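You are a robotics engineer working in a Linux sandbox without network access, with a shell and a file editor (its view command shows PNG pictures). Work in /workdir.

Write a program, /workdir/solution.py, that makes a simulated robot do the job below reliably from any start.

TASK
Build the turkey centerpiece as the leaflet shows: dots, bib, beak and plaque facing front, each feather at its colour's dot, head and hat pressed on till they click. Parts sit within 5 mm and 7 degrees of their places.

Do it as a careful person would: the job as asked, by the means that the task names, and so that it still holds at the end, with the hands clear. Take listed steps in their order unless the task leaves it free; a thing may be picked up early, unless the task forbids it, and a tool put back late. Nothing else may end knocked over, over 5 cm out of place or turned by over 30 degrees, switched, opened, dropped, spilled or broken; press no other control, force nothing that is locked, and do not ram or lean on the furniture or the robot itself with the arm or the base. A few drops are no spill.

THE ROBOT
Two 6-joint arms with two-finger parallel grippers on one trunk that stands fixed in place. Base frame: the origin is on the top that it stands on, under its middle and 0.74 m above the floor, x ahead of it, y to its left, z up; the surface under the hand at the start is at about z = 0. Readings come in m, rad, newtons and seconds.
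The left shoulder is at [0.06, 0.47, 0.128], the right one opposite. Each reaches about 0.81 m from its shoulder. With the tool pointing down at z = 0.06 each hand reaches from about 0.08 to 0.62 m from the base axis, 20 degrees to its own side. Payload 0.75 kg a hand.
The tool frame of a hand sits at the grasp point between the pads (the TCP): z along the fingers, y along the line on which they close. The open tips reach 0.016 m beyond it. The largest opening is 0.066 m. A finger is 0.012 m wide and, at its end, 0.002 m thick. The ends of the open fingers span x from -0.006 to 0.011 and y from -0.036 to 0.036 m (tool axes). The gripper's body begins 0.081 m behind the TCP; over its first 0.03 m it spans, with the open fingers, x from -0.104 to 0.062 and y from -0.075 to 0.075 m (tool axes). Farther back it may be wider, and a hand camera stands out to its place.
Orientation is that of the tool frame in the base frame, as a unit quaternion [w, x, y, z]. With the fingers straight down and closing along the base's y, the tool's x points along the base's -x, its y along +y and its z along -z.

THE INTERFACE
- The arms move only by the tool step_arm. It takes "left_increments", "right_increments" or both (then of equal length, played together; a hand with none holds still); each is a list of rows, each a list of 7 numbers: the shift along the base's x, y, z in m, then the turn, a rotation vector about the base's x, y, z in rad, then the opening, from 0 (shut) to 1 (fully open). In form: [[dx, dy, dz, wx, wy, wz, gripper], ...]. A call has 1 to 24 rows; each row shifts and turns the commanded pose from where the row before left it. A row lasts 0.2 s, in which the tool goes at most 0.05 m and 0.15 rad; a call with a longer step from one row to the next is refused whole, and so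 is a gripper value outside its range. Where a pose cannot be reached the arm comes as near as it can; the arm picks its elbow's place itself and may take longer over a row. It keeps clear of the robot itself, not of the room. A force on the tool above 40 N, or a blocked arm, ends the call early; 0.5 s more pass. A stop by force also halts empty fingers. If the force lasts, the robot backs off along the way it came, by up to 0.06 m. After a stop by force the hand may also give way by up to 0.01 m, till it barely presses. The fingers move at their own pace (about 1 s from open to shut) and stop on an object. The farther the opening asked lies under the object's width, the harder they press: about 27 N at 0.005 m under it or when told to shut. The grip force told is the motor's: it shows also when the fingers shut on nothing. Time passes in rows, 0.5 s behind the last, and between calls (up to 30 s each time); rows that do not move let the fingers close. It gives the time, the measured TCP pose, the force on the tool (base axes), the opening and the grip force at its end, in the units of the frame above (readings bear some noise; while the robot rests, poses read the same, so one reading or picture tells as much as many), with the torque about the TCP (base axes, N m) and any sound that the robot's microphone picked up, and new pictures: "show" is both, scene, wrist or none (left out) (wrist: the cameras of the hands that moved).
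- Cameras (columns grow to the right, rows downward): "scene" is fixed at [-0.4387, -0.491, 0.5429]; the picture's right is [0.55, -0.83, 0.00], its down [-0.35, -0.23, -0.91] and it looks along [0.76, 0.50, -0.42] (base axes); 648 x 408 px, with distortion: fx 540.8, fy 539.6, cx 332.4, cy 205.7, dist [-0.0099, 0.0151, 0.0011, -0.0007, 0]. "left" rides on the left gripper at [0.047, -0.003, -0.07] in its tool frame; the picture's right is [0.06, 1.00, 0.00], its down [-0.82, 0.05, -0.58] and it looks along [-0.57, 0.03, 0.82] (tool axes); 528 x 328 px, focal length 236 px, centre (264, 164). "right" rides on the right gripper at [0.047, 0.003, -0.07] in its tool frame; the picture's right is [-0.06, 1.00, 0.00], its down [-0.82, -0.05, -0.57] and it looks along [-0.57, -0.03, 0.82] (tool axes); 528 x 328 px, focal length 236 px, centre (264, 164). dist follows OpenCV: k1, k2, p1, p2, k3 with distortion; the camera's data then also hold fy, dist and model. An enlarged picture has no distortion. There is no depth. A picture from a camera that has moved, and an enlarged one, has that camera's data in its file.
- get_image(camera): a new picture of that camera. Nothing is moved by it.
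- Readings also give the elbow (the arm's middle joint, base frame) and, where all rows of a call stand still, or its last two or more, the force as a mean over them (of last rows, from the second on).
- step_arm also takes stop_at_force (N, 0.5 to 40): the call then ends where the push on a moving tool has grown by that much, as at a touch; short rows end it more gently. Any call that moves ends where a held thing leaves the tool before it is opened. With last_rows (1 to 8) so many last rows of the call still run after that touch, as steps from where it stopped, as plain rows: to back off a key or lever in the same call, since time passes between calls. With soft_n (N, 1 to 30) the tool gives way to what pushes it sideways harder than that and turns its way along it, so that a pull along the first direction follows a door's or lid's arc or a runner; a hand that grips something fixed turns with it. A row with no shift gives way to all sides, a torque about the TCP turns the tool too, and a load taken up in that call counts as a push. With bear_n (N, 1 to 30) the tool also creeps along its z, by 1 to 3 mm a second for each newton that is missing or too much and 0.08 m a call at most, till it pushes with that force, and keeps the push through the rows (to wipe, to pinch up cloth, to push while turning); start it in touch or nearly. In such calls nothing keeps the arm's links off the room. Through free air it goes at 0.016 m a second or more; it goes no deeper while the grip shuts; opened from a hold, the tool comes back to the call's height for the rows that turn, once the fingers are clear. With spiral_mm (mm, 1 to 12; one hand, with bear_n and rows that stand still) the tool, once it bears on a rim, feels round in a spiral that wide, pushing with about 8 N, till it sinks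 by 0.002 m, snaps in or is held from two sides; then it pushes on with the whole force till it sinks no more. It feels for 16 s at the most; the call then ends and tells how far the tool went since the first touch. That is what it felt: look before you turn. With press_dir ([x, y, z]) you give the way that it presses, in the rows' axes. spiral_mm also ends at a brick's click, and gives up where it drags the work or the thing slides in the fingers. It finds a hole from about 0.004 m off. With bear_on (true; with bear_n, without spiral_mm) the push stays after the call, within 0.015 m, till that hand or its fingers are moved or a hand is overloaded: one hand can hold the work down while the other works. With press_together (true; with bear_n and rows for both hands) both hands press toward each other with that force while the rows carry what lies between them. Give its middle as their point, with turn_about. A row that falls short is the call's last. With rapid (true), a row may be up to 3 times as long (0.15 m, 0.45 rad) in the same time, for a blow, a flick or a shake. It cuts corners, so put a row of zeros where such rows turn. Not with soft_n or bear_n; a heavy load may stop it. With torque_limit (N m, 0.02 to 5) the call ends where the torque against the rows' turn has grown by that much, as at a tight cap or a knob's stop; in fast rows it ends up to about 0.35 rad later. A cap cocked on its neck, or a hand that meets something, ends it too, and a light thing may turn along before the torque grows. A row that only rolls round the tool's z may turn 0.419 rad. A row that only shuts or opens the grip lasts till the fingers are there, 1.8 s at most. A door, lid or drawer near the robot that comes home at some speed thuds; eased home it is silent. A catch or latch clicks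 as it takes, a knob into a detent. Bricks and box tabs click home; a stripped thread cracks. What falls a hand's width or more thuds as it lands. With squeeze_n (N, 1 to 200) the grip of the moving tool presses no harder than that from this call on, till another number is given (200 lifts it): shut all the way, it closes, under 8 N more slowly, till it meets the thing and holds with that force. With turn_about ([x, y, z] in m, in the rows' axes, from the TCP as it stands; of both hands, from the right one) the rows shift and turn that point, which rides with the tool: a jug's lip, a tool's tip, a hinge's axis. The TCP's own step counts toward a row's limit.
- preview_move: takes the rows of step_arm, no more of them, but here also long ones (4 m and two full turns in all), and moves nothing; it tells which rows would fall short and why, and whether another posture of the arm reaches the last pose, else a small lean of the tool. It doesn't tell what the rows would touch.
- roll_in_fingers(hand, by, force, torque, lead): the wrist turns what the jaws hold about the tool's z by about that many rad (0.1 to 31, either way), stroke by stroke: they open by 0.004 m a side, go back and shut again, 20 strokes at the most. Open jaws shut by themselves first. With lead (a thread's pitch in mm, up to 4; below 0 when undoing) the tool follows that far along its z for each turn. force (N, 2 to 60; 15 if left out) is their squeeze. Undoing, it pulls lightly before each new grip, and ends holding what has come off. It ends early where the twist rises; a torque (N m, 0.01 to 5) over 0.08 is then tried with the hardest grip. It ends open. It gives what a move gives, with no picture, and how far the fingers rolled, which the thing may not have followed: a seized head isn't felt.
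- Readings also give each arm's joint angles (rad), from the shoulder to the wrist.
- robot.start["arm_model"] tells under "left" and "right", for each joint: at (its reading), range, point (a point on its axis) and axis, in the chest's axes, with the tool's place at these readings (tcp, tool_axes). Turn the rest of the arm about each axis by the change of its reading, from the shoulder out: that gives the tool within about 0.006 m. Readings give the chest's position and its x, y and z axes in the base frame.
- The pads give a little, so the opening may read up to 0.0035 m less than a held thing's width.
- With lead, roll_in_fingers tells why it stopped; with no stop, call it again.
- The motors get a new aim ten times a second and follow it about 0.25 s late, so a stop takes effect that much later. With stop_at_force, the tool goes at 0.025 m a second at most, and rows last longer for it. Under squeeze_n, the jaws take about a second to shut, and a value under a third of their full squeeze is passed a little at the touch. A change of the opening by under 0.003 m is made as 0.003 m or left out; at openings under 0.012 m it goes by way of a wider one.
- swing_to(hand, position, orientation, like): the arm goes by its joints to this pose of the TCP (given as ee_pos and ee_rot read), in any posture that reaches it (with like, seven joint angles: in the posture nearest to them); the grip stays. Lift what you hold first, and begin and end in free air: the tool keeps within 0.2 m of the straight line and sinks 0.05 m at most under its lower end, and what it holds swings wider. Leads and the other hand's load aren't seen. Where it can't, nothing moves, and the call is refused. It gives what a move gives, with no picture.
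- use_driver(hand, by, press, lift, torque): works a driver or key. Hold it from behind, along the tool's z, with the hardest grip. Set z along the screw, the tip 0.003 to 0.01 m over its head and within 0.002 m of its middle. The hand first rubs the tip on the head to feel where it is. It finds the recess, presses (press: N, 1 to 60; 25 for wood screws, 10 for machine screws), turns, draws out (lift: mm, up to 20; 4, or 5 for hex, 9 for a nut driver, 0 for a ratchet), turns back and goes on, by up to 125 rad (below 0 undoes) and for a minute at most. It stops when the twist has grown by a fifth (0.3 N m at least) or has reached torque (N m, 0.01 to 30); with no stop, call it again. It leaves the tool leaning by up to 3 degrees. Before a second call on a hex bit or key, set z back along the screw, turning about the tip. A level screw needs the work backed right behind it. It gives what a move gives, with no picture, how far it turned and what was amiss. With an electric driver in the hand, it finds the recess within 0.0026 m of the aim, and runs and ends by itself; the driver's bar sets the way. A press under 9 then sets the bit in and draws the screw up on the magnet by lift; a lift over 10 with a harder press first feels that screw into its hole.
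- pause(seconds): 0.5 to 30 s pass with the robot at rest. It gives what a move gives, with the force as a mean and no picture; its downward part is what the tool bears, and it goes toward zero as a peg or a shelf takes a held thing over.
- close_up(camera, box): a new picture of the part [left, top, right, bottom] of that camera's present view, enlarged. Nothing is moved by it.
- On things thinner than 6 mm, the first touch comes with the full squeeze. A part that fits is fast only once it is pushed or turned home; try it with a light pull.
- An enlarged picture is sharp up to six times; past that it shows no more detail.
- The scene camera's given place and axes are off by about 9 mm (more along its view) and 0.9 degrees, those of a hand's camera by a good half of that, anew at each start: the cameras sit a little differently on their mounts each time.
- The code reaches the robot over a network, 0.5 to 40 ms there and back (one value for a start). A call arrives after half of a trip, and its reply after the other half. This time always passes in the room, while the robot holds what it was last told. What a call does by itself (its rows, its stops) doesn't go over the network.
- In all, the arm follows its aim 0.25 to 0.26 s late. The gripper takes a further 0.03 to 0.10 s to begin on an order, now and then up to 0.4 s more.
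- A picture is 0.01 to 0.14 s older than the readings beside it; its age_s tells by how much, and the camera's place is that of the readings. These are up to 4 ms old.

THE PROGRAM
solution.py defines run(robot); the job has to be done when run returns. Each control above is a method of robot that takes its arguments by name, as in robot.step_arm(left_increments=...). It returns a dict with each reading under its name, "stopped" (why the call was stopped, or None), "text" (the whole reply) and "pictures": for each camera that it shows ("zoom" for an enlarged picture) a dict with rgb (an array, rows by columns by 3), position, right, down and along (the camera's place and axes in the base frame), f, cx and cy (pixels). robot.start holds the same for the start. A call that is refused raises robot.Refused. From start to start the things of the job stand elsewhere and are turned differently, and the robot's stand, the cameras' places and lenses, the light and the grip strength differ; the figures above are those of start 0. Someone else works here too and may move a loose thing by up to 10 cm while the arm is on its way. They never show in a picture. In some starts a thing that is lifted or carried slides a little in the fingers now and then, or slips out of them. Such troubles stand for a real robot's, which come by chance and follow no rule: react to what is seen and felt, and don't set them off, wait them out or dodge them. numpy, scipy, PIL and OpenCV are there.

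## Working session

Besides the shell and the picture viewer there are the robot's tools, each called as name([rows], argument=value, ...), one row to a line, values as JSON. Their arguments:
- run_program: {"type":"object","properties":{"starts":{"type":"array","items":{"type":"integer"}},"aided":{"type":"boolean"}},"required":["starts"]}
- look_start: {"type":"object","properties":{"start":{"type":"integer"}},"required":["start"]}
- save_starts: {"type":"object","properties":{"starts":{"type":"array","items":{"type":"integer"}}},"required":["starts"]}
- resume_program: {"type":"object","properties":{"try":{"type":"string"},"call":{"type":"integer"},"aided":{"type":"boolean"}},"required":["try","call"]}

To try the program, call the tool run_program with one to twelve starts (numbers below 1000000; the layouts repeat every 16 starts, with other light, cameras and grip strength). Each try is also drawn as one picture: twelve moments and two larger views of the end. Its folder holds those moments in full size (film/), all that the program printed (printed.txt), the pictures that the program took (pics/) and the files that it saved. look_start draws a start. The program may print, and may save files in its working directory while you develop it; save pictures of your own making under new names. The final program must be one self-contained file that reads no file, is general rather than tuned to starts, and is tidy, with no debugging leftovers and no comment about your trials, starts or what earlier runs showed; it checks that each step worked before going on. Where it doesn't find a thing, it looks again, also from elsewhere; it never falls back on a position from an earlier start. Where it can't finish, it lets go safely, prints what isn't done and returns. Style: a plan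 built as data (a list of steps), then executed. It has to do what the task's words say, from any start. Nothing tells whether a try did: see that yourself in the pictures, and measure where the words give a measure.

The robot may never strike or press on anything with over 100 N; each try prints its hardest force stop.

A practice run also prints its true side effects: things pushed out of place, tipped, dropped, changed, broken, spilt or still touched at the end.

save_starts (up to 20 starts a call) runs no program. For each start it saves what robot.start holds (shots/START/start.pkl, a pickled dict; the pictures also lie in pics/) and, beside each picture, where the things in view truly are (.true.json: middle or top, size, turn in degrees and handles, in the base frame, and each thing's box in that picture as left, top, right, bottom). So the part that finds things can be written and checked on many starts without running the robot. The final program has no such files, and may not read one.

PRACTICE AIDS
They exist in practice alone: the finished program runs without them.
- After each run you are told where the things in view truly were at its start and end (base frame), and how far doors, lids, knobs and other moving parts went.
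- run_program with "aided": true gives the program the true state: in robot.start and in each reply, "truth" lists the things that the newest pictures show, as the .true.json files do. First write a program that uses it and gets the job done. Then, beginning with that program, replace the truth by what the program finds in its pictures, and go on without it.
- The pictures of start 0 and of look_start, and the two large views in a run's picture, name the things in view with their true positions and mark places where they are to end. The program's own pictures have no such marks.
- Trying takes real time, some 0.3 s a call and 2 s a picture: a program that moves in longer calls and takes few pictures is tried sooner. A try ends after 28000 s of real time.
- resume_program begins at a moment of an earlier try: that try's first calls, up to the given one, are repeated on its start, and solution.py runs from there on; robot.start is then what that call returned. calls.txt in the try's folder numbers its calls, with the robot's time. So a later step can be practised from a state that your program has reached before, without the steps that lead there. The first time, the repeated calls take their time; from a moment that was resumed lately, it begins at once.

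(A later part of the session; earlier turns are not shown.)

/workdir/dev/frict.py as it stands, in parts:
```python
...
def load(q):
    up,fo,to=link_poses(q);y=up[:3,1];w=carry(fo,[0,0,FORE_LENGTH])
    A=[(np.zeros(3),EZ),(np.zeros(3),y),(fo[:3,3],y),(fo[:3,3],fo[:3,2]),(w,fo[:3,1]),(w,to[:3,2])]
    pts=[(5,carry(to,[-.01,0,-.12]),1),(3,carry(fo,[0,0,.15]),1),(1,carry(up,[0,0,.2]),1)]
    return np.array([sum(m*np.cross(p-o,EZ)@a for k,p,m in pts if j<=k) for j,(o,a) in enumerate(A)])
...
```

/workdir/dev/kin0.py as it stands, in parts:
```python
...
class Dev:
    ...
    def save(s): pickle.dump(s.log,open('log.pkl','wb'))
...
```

View /workdir/runs/046_start1015/film.png

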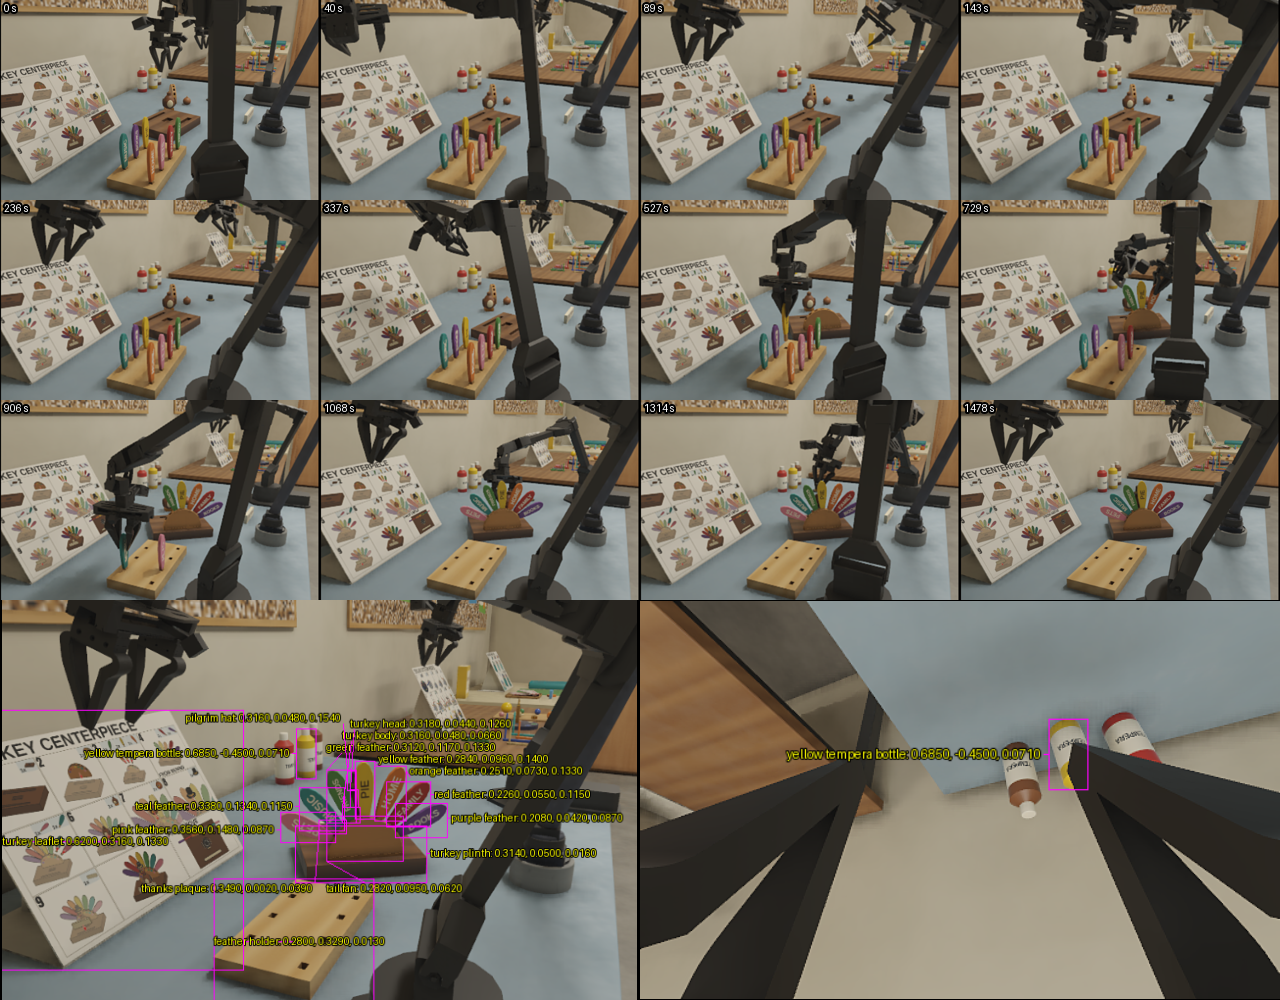

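View /workdir/runs/046_start1011/film.png

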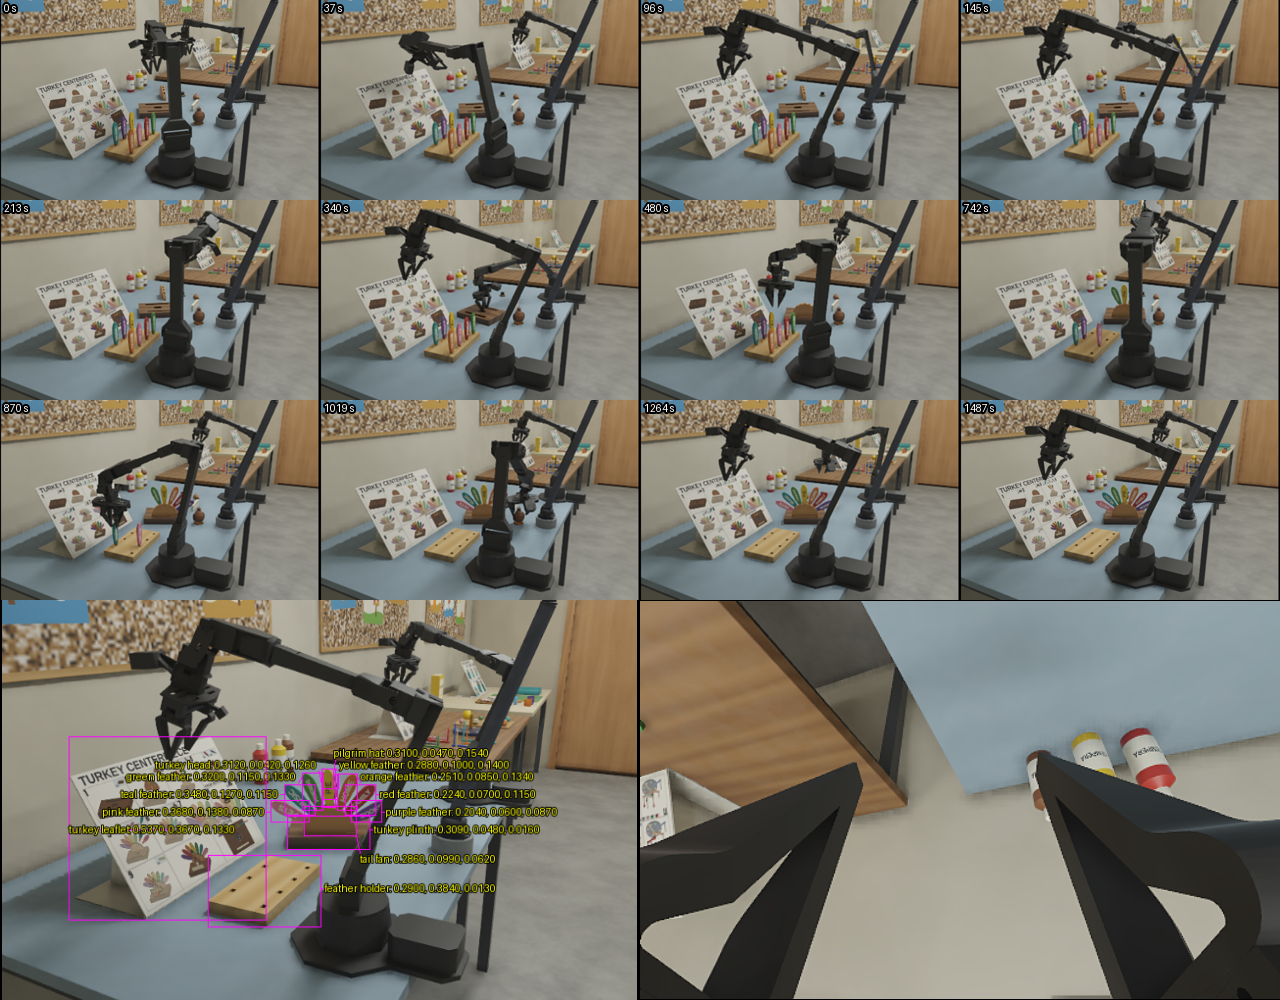

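```bash
cd /workdir && for d in runs/046_start10*; do echo "== $d"; cat $d/printed.txt | tail -8; ls $d/pics | tail -6 | tr '\n' ' '; echo; grep -c -i click $d/calls.txt; done; echo
```

```text
== runs/046_start1010
Setback at 'set the hat on': the hat is not where it was.
The turkey is built.
736_zoom.json 736_zoom.png 737_zoom.json 737_zoom.png 738_zoom.json 738_zoom.png 
0
== runs/046_start1011
Setback at 'stand the plaque in the plinth': the right arm was stopped: stopped in row 7 (right hand): the held thing left the tool; the commanded pose is now the measured one.
The turkey is built.
745_zoom.json 745_zoom.png 746_zoom.json 746_zoom.png 747_zoom.json 747_zoom.png 
0
== runs/046_start1012
The turkey is built.
705_zoom.json 705_zoom.png 707_zoom.json 707_zoom.png 709_zoom.json 709_zoom.png 
0
== runs/046_start1013
The turkey is built.
670_zoom.json 670_zoom.png 671_zoom.json 671_zoom.png 672_zoom.json 672_zoom.png 
0
== runs/046_start1014
Setback at 'turn the plinth to where both hands reach it': the plinth is not where it was.
The turkey is built.
695_zoom.json 695_zoom.png 697_zoom.json 697_zoom.png 698_zoom.json 698_zoom.png 
0
== runs/046_start1015
Setback at 'turn the plinth to where both hands reach it': the plinth is not where it was.
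Setback at 'stand the fan in the plinth': the right arm was stopped: stopped in row 8 (right hand): the held thing left the tool; the commanded pose is now the measured one.
The turkey is built.
734_zoom.json 734_zoom.png 736_zoom.json 736_zoom.png 737_zoom.json 737_zoom.png 
0
== runs/046_start1016
The turkey is built.
665_zoom.json 665_zoom.png 667_zoom.json 667_zoom.png 668_zoom.json 668_zoom.png 
0
== runs/046_start1017
The turkey is built.
737_zoom.json 737_zoom.png 739_zoom.json 739_zoom.png 741_zoom.json 741_zoom.png 
0
== runs/046_start1018
The turkey is built.
675_zoom.json 675_zoom.png 676_zoom.json 676_zoom.png 677_zoom.json 677_zoom.png 
0
== runs/046_start1019
Setback at 'stand the body in the plinth': there is no clear way for the left arm.
The turkey is built.
689_zoom.json 689_zoom.png 691_zoom.json 691_zoom.png 693_zoom.json 693_zoom.png 
0
== runs/046_start1020
The turkey is built.
741_zoom.json 741_zoom.png 744_zoom.json 744_zoom.png 746_zoom.json 746_zoom.png 
0
== runs/046_start1021
The turkey is built.
693_zoom.json 693_zoom.png 695_zoom.json 695_zoom.png 696_zoom.json 696_zoom.png 
0

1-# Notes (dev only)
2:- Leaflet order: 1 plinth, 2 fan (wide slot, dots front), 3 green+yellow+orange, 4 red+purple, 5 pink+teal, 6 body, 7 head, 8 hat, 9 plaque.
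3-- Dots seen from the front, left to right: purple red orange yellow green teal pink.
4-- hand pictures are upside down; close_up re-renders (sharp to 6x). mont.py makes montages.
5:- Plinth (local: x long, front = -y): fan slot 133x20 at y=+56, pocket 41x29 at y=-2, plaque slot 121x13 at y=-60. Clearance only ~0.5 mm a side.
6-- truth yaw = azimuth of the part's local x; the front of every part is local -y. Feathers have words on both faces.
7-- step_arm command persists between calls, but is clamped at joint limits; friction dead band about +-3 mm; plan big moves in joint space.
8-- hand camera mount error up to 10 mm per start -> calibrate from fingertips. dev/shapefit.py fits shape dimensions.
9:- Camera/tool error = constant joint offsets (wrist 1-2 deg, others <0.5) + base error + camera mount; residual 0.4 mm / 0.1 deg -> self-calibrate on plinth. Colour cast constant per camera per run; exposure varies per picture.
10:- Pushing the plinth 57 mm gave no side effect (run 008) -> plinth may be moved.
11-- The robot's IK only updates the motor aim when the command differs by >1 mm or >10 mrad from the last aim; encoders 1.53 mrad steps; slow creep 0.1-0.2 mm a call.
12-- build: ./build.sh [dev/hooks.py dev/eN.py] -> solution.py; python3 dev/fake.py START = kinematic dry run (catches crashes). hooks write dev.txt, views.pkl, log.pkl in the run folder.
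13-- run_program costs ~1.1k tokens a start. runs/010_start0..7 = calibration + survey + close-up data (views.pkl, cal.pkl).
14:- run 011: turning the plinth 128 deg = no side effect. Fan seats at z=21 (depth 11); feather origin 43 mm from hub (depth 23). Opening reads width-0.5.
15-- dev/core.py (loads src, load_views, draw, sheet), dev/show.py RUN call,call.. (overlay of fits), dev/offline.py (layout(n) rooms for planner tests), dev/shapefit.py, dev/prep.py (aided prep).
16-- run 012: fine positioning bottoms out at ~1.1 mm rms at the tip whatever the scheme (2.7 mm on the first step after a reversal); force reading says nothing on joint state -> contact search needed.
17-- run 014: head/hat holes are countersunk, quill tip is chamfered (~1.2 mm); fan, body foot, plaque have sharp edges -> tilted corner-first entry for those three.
--
```

```bash
cd /workdir && cat src/80_plan.py 2>/dev/null || ls src
```

```text
# ---------------------------------------------------------------- the plan, and carrying it out

TRIES_PER_STEP = 6


@dataclass
class Step:
    job: str
    action: object
    seat: Seat = None

    def do(self, room):
        self.action(room, self.seat) if self.seat else self.action(room)


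def mend(room, steps):
    """Finds what has been lost, and does afresh those of the steps whose part is no longer in its place."""
    for step in steps:
        if step.seat:
            find_missing(room)
        if step.seat and not step.seat.holds(room):
            empty_hands(room)
            step.do(room)


def inspect(room):
    """Looks the turkey over, part by part."""
    plinth = room.things["plinth"]
    arm = go_and_see(room, plinth, plinth.pose, [], (35, 45), frontal=True)
    confirm_plinth(room, arm)
    for seat in SEATS:
        examine(room, seat, arm)
    amiss = [seat.part for seat in SEATS if not seat.holds(room)]
    if amiss:
        raise Setback("out of place: " + ", ".join(amiss))


def clear_hands(room):
    """Puts down whatever is still held, and takes the hands away from the work."""
    empty_hands(room)
    for arm in room.arms:
        room.park(arm)


PLAN = [
    Step("learn how the arms and cameras err", calibrate),
    Step("find the kit", find_missing),
    Step("turn the plinth to where both hands reach it", place_plinth),
    Step("stand the fan in the plinth", mount, FAN),
    *[Step(f"put the {seat.part} in at its dot", mount, seat) for seat in FEATHERS],
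    Step("stand the body in the plinth", mount, BODY),
    Step("set the head on", mount, HEAD),
    Step("press the head home", press_head, HEAD),
    Step("set the hat on", mount, HAT),
    Step("press the hat home", press_hat, HAT),
    Step("stand the plaque in the plinth", mount, PLAQUE),
    Step("look the turkey over", inspect),
    Step("take the hands away", clear_hands),
]


def free_hands(room):
    """After a setback: notes what has slipped away, and gets the hands out of the work, the empty ones first."""
    for arm in sorted(room.arms, key=lambda arm: arm.held is not None):
        with suppress(Setback):
            if arm.held:
                check_hold(arm)
            if arm.margins(arm.joints, room.obstacles(arm), arm.opening)[0] < 8 * MM:
                lift(arm) if arm.held else draw_back(arm)
        with suppress(Setback):
            arm.take_command()
            if not arm.held and room.calibrated:
                room.park(arm)


def carry_out(room, step, done=()):
    """Does one step, afresh after each setback, once all that was done before holds; tells whether it got done."""
    for room.setbacks in range(TRIES_PER_STEP):
        try:
            mend(room, done)
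            step.do(room)
            return True
        except (Setback, ValueError) as setback:  # the latter comes of a search or a fit with nothing to go by
            print(f"Setback at '{step.job}': {setback}.")
            free_hands(room)
    return False


def run(robot):
    room, done = Room(robot), []
    *building, leaving = PLAN
    for step in building:
        if not carry_out(room, step, done):
            break
        done.append(step)
    undone = building[len(done):]
    if not carry_out(room, leaving):
        undone.append(leaving)
    print("Not done: " + "; ".join(step.job for step in undone) if undone else "The turkey is built.")
```

```bash
cd /workdir && tail -30 runs/046_start1015/calls.txt | cut -c1-200; ls runs/046_start1015/pics | grep png | tail -24 | tr '\n' ' '; echo; grep -n -i 'click' solution.py | head -30
```

```text
649 1439.6 s step_arm
650 1439.7 s close_up
651 1439.8 s close_up
652 1442.8 s step_arm
653 1442.8 s close_up
654 1442.9 s close_up
655 1445.3 s step_arm
656 1445.3 s close_up
657 1445.4 s close_up
658 1447.8 s step_arm
659 1447.8 s close_up
660 1448.0 s close_up
661 1451.5 s step_arm
662 1451.6 s close_up
663 1451.7 s close_up
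664 1453.8 s step_arm
665 1453.8 s close_up
666 1454.0 s close_up
667 1459.1 s step_arm
668 1464.6 s step_arm
669 1465.5 s step_arm
670 1465.5 s close_up
671 1465.8 s close_up
672 1466.1 s close_up
673 1466.4 s close_up
674 1470.5 s step_arm
675 1470.5 s close_up
676 1471.2 s close_up
677 1476.8 s step_arm
678 1478.1 s step_arm
695_zoom.png 701_zoom.png 702_zoom.png 703_zoom.png 707_zoom.png 708_zoom.png 710_zoom.png 711_zoom.png 713_zoom.png 714_zoom.png 716_zoom.png 717_zoom.png 719_zoom.png 720_zoom.png 722_zoom.png 723_zoom.png 725_zoom.png 726_zoom.png 731_zoom.png 732_zoom.png 733_zoom.png 734_zoom.png 736_zoom.png 737_zoom.png 
694:    """Passes calls on to the robot, and counts the clicks that its microphone picks up."""
697:        self.robot, self.start, self.clicks = robot, robot.start, 0
704:        self.clicks += any(sound in str(reply.get("heard")) for sound in ("snap", "click"))
897:        self.clicked = False
916:        self.base, self.local, self.clicked = None, None, False
1918:    clicks: bool = False
1944:        """Whether the part is in the seat, or, if it has yet to click, rests on its peg."""
1945:        return self.is_entered(room) and (self.clicks or self.holds(room))
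1952:HEAD = Seat("head", "body", shift(z=84 * MM), 7 * MM, clicks=True)
1953:HAT = Seat("hat", "head", shift(z=35.7 * MM), 7 * MM, turns=24, clicks=True)
1963:        inside = seat.depth - (3 if seat.clicks else 7) * MM
2085:    """Pushes down at a tool pose, ever harder, till something clicks or gives way; tells whether it clicked."""
2086:    clicks = room.line.clicks
2090:        if room.line.clicks > clicks or np.linalg.norm(miss[:2]) > 6 * MM or miss[2] < -5 * MM:
2093:    return room.line.clicks > clicks
2117:        arm, depth, clicks = self.arm, self.seat.depth, self.room.line.clicks
2124:        if self.room.line.clicks > clicks or self.miss[2] < depth - 3.5 * MM:
2132:        clicks = self.room.line.clicks
2134:        if engaged and self.room.line.clicks == clicks:
2138:        self.part.clicked = self.room.line.clicks > clicks
2146:    gauge, tried = Gauge(room, part, base, spread(2.5 * MM, np.array([3, 3, 10 if seat.clicks else 3]) * DEG)), []
2162:    if part.clicked or seat.bears(room):
2171:        seating = (PegSeating if seat.clicks else Seating)(room, arm, seat, goal)
2173:    height = np.clip(seating.miss[2], 0, 6 * MM) if seat.clicks and not part.clicked else 0
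2180:    if not seat.clicks:
2184:# ---------------------------------------------------------------- pressing a part on till it clicks
2198:        part.clicked = part.clicked or press and bear_down(room, arm, shift(z=-height) @ arm.pose)
2201:    part.put(seat.nearest_goal(room) @ shift(z=0 if part.clicked else height), part.base)
2213:        if head.clicked and seat.holds(room) and (straight(room) or rounds > 2):
2215:        twist = abs(seat.miss(room)[5]) > 3 * DEG and (head.clicked or rounds < 2)
```

```bash
cd /workdir && cat src/77_pressing.py
```

```text
# ---------------------------------------------------------------- pressing a part on till it clicks

def upright_grips(height, width, overlap):
    """Holds on a part's axis with which to press from straight above."""
    return [replace(grip, fault=30 * grip.fault) for grip in pinches((0, 0, height), width, ALL_ROUND, 10, overlap)]


def turn_straight(room, seat, arm, grip, press):
    """Takes hold of a part that is on its peg, sets it straight, and if need be presses it home."""
    part, height = room.things[seat.part], seat.miss(room)[2]
    take(room, arm, part, grip)
    try:
        miss = seat.miss(room)
        arm.glide(part.pose @ nudge(np.eye(4), np.r_[0, 0, 0, -miss[3:]]) @ grip.pose, touching=True)
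        part.clicked = part.clicked or press and bear_down(room, arm, shift(z=-height) @ arm.pose)
    finally:
        let_go(arm, room.things[seat.base])
    part.put(seat.nearest_goal(room) @ shift(z=0 if part.clicked else height), part.base)


def press_head(room, seat):
    """Turns the head by its cheeks till the beak is to the front, and presses it home by its peg."""
    head = room.things[seat.part]

    def straight(_):
        return np.linalg.norm(seat.miss(room)[3:]) < 4 * DEG

    mount(room, seat)
    for rounds in range(5):
        if head.clicked and seat.holds(room) and (straight(room) or rounds > 2):
            return
        twist = abs(seat.miss(room)[5]) > 3 * DEG and (head.clicked or rounds < 2)
        arm, grip = hold_in_place(room, head, GRIPS["head"] if twist else upright_grips(39, 5, 2.3))
        turn_straight(room, seat, arm, grip, press=not twist)
        examine(room, seat, enough=straight)
        head.clicked = head.clicked or not twist and seat.miss(room)[2] < 1.5 * MM
    raise Setback("the head does not click home with its beak to the front")


def press_hat(room, seat):
    """Presses on the hat's crown with shut fingers."""
    hat, crown = room.things[seat.part], room.things[seat.part].shape.points[:, 2].max()
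    mount(room, seat)
    if not (hat.clicked and seat.holds(room)):
        arm, grip = hold_in_place(room, hat, upright_grips(crown / MM, -16, -1))
        approach(room, arm, hat, grip.pose, 0)
        arm.settle(shift(z=3 * MM) @ hat.pose @ grip.pose)
        hat.clicked = bear_down(room, arm, shift(z=-2 * MM) @ hat.pose @ grip.pose) or hat.clicked
        draw_back(arm)
        examine(room, seat)
        hat.clicked = hat.clicked or room.setbacks > 0 and seat.miss(room)[2] < 0.7 * MM
    if not (hat.clicked and seat.holds(room)):
        raise Setback("the hat does not click home")
```

```bash
cd /workdir && cat > /tmp/endsheet.py <<'EOF'
import glob, json, os
import numpy as np
from PIL import Image, ImageDraw
runs = sorted(glob.glob('runs/046_start10*'))
W,H=420,300
sheet = Image.new('RGB',(W*4,H*3))
for i,r in enumerate(runs):
    js = sorted(glob.glob(r+'/pics/*_zoom.json'))[-26:]
    best=None
    for j in js:
        d=json.load(open(j))
        f=d.get('f') or d.get('fx')
        im=Image.open(j.replace('.json','.png'))
        fov=im.size[0]/f
        if best is None or fov>best[0]: best=(fov,j,d)
    im=Image.open(best[1].replace('.json','.png')).convert('RGB')
    dn=best[2].get('down')
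    if dn is not None and dn[2]>0: im=im.rotate(180)
    im.thumbnail((W,H))
    sheet.paste(im,((i%4)*W,(i//4)*H))
    ImageDraw.Draw(sheet).text(((i%4)*W+4,(i//4)*H+4), r[-4:]+' '+os.path.basename(best[1])[:3], fill=(255,255,0))
sheet.save('/tmp/endsheet.png')
print(list(best[2].keys()))
EOF
python3 /tmp/endsheet.py
```

```text
['position', 'right', 'down', 'along', 'f', 'cx', 'cy', 'age_s']
```

View /tmp/endsheet.png

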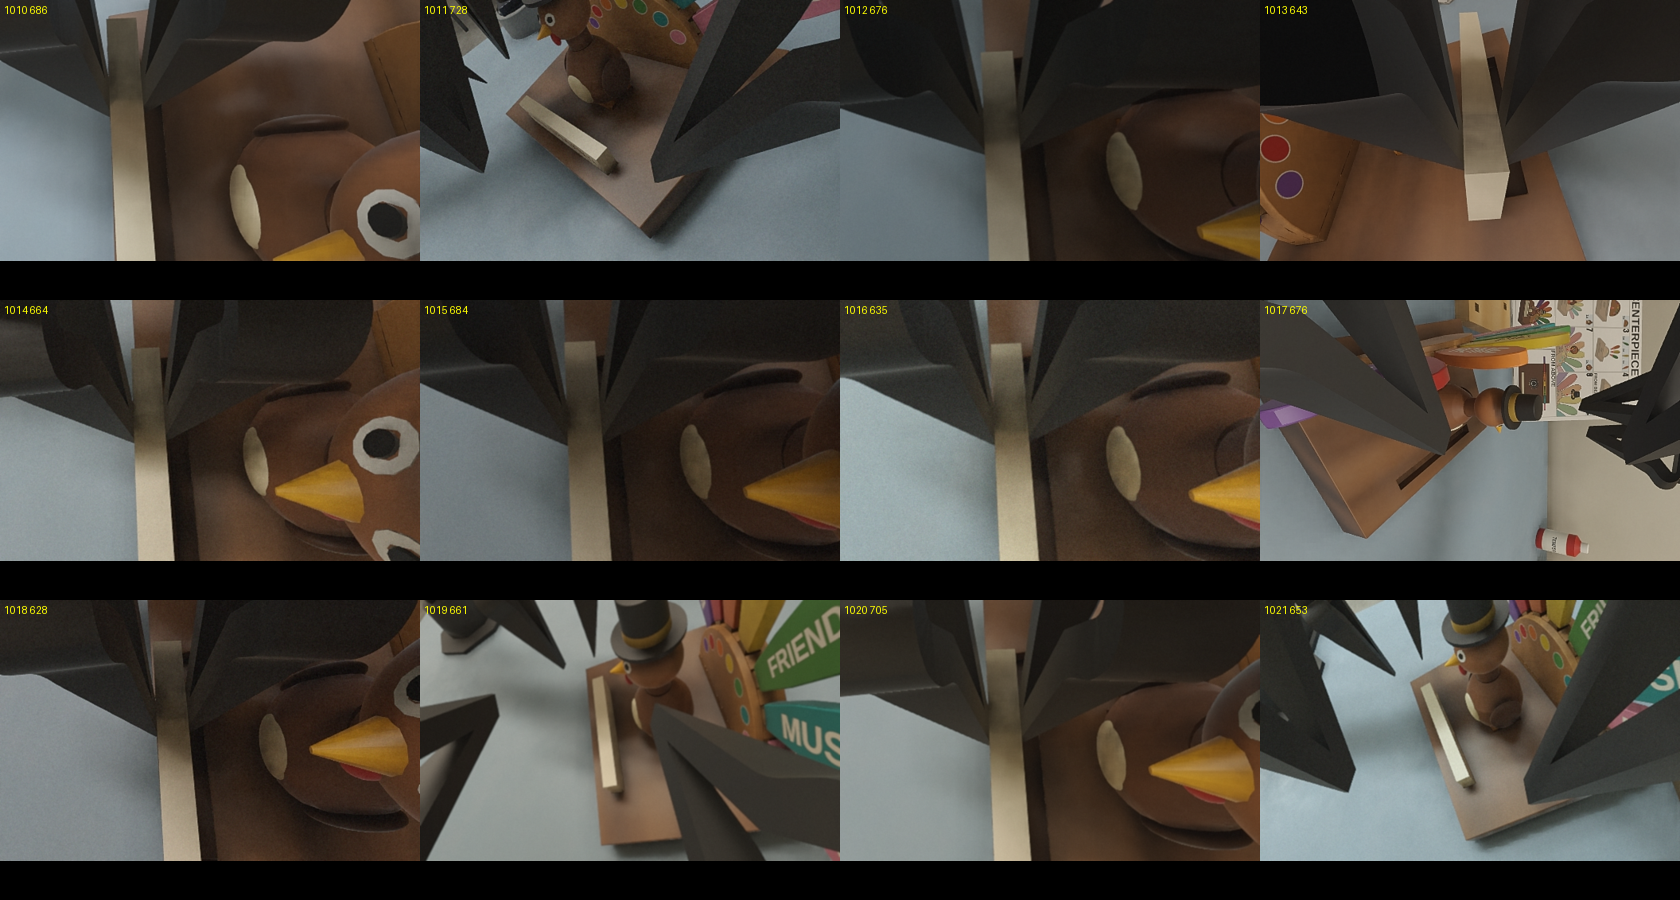

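```bash
cd /workdir && cat > /tmp/endsheet.py <<'EOF'
import glob, json, os, sys
import numpy as np
from PIL import Image, ImageDraw
runs = sorted(glob.glob('runs/046_start10*'))
W,H=210,131
N=8
rows=[]
sheet = Image.new('RGB',(W*N,H*12))
for i,r in enumerate(runs):
    js = sorted(glob.glob(r+'/pics/*_zoom.json'))
    js = js[-18:-15]+js[-5:]
    for k,j in enumerate(js):
        d=json.load(open(j))
        im=Image.open(j.replace('.json','.png')).convert('RGB')
        if d['down'][2]>0: im=im.rotate(180)
        im.thumbnail((W,H))
        sheet.paste(im,(k*W,i*H))
        ImageDraw.Draw(sheet).text((k*W+2,i*H+2), r[-4:]+' '+os.path.basename(j)[:3], fill=(255,255,0))
sheet.save('/tmp/endsheet.png')
EOF
python3 /tmp/endsheet.py
```

```text
(no output)
```

View /tmp/endsheet.png

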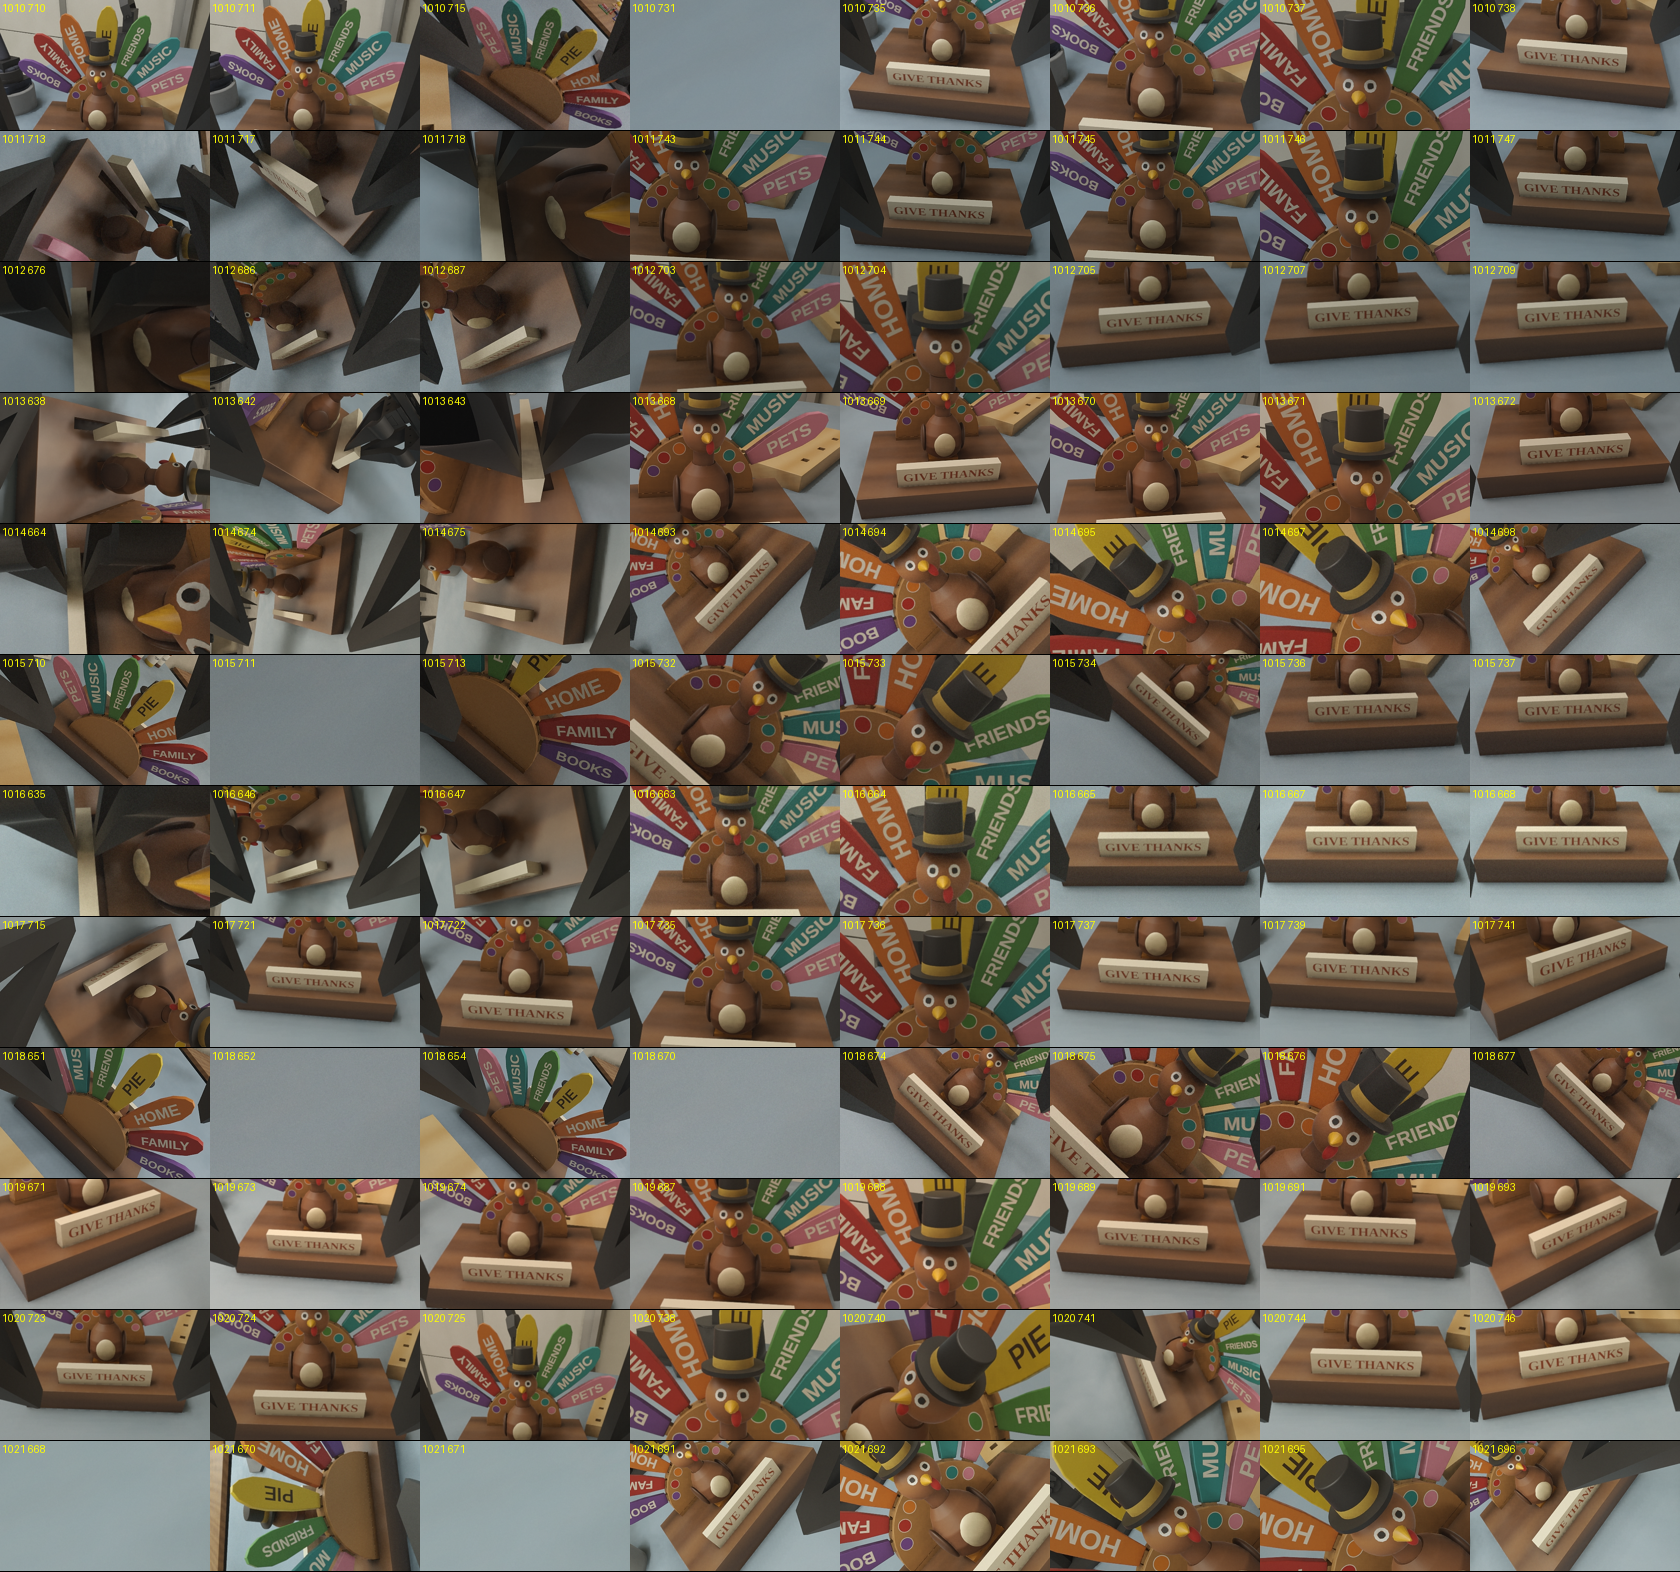

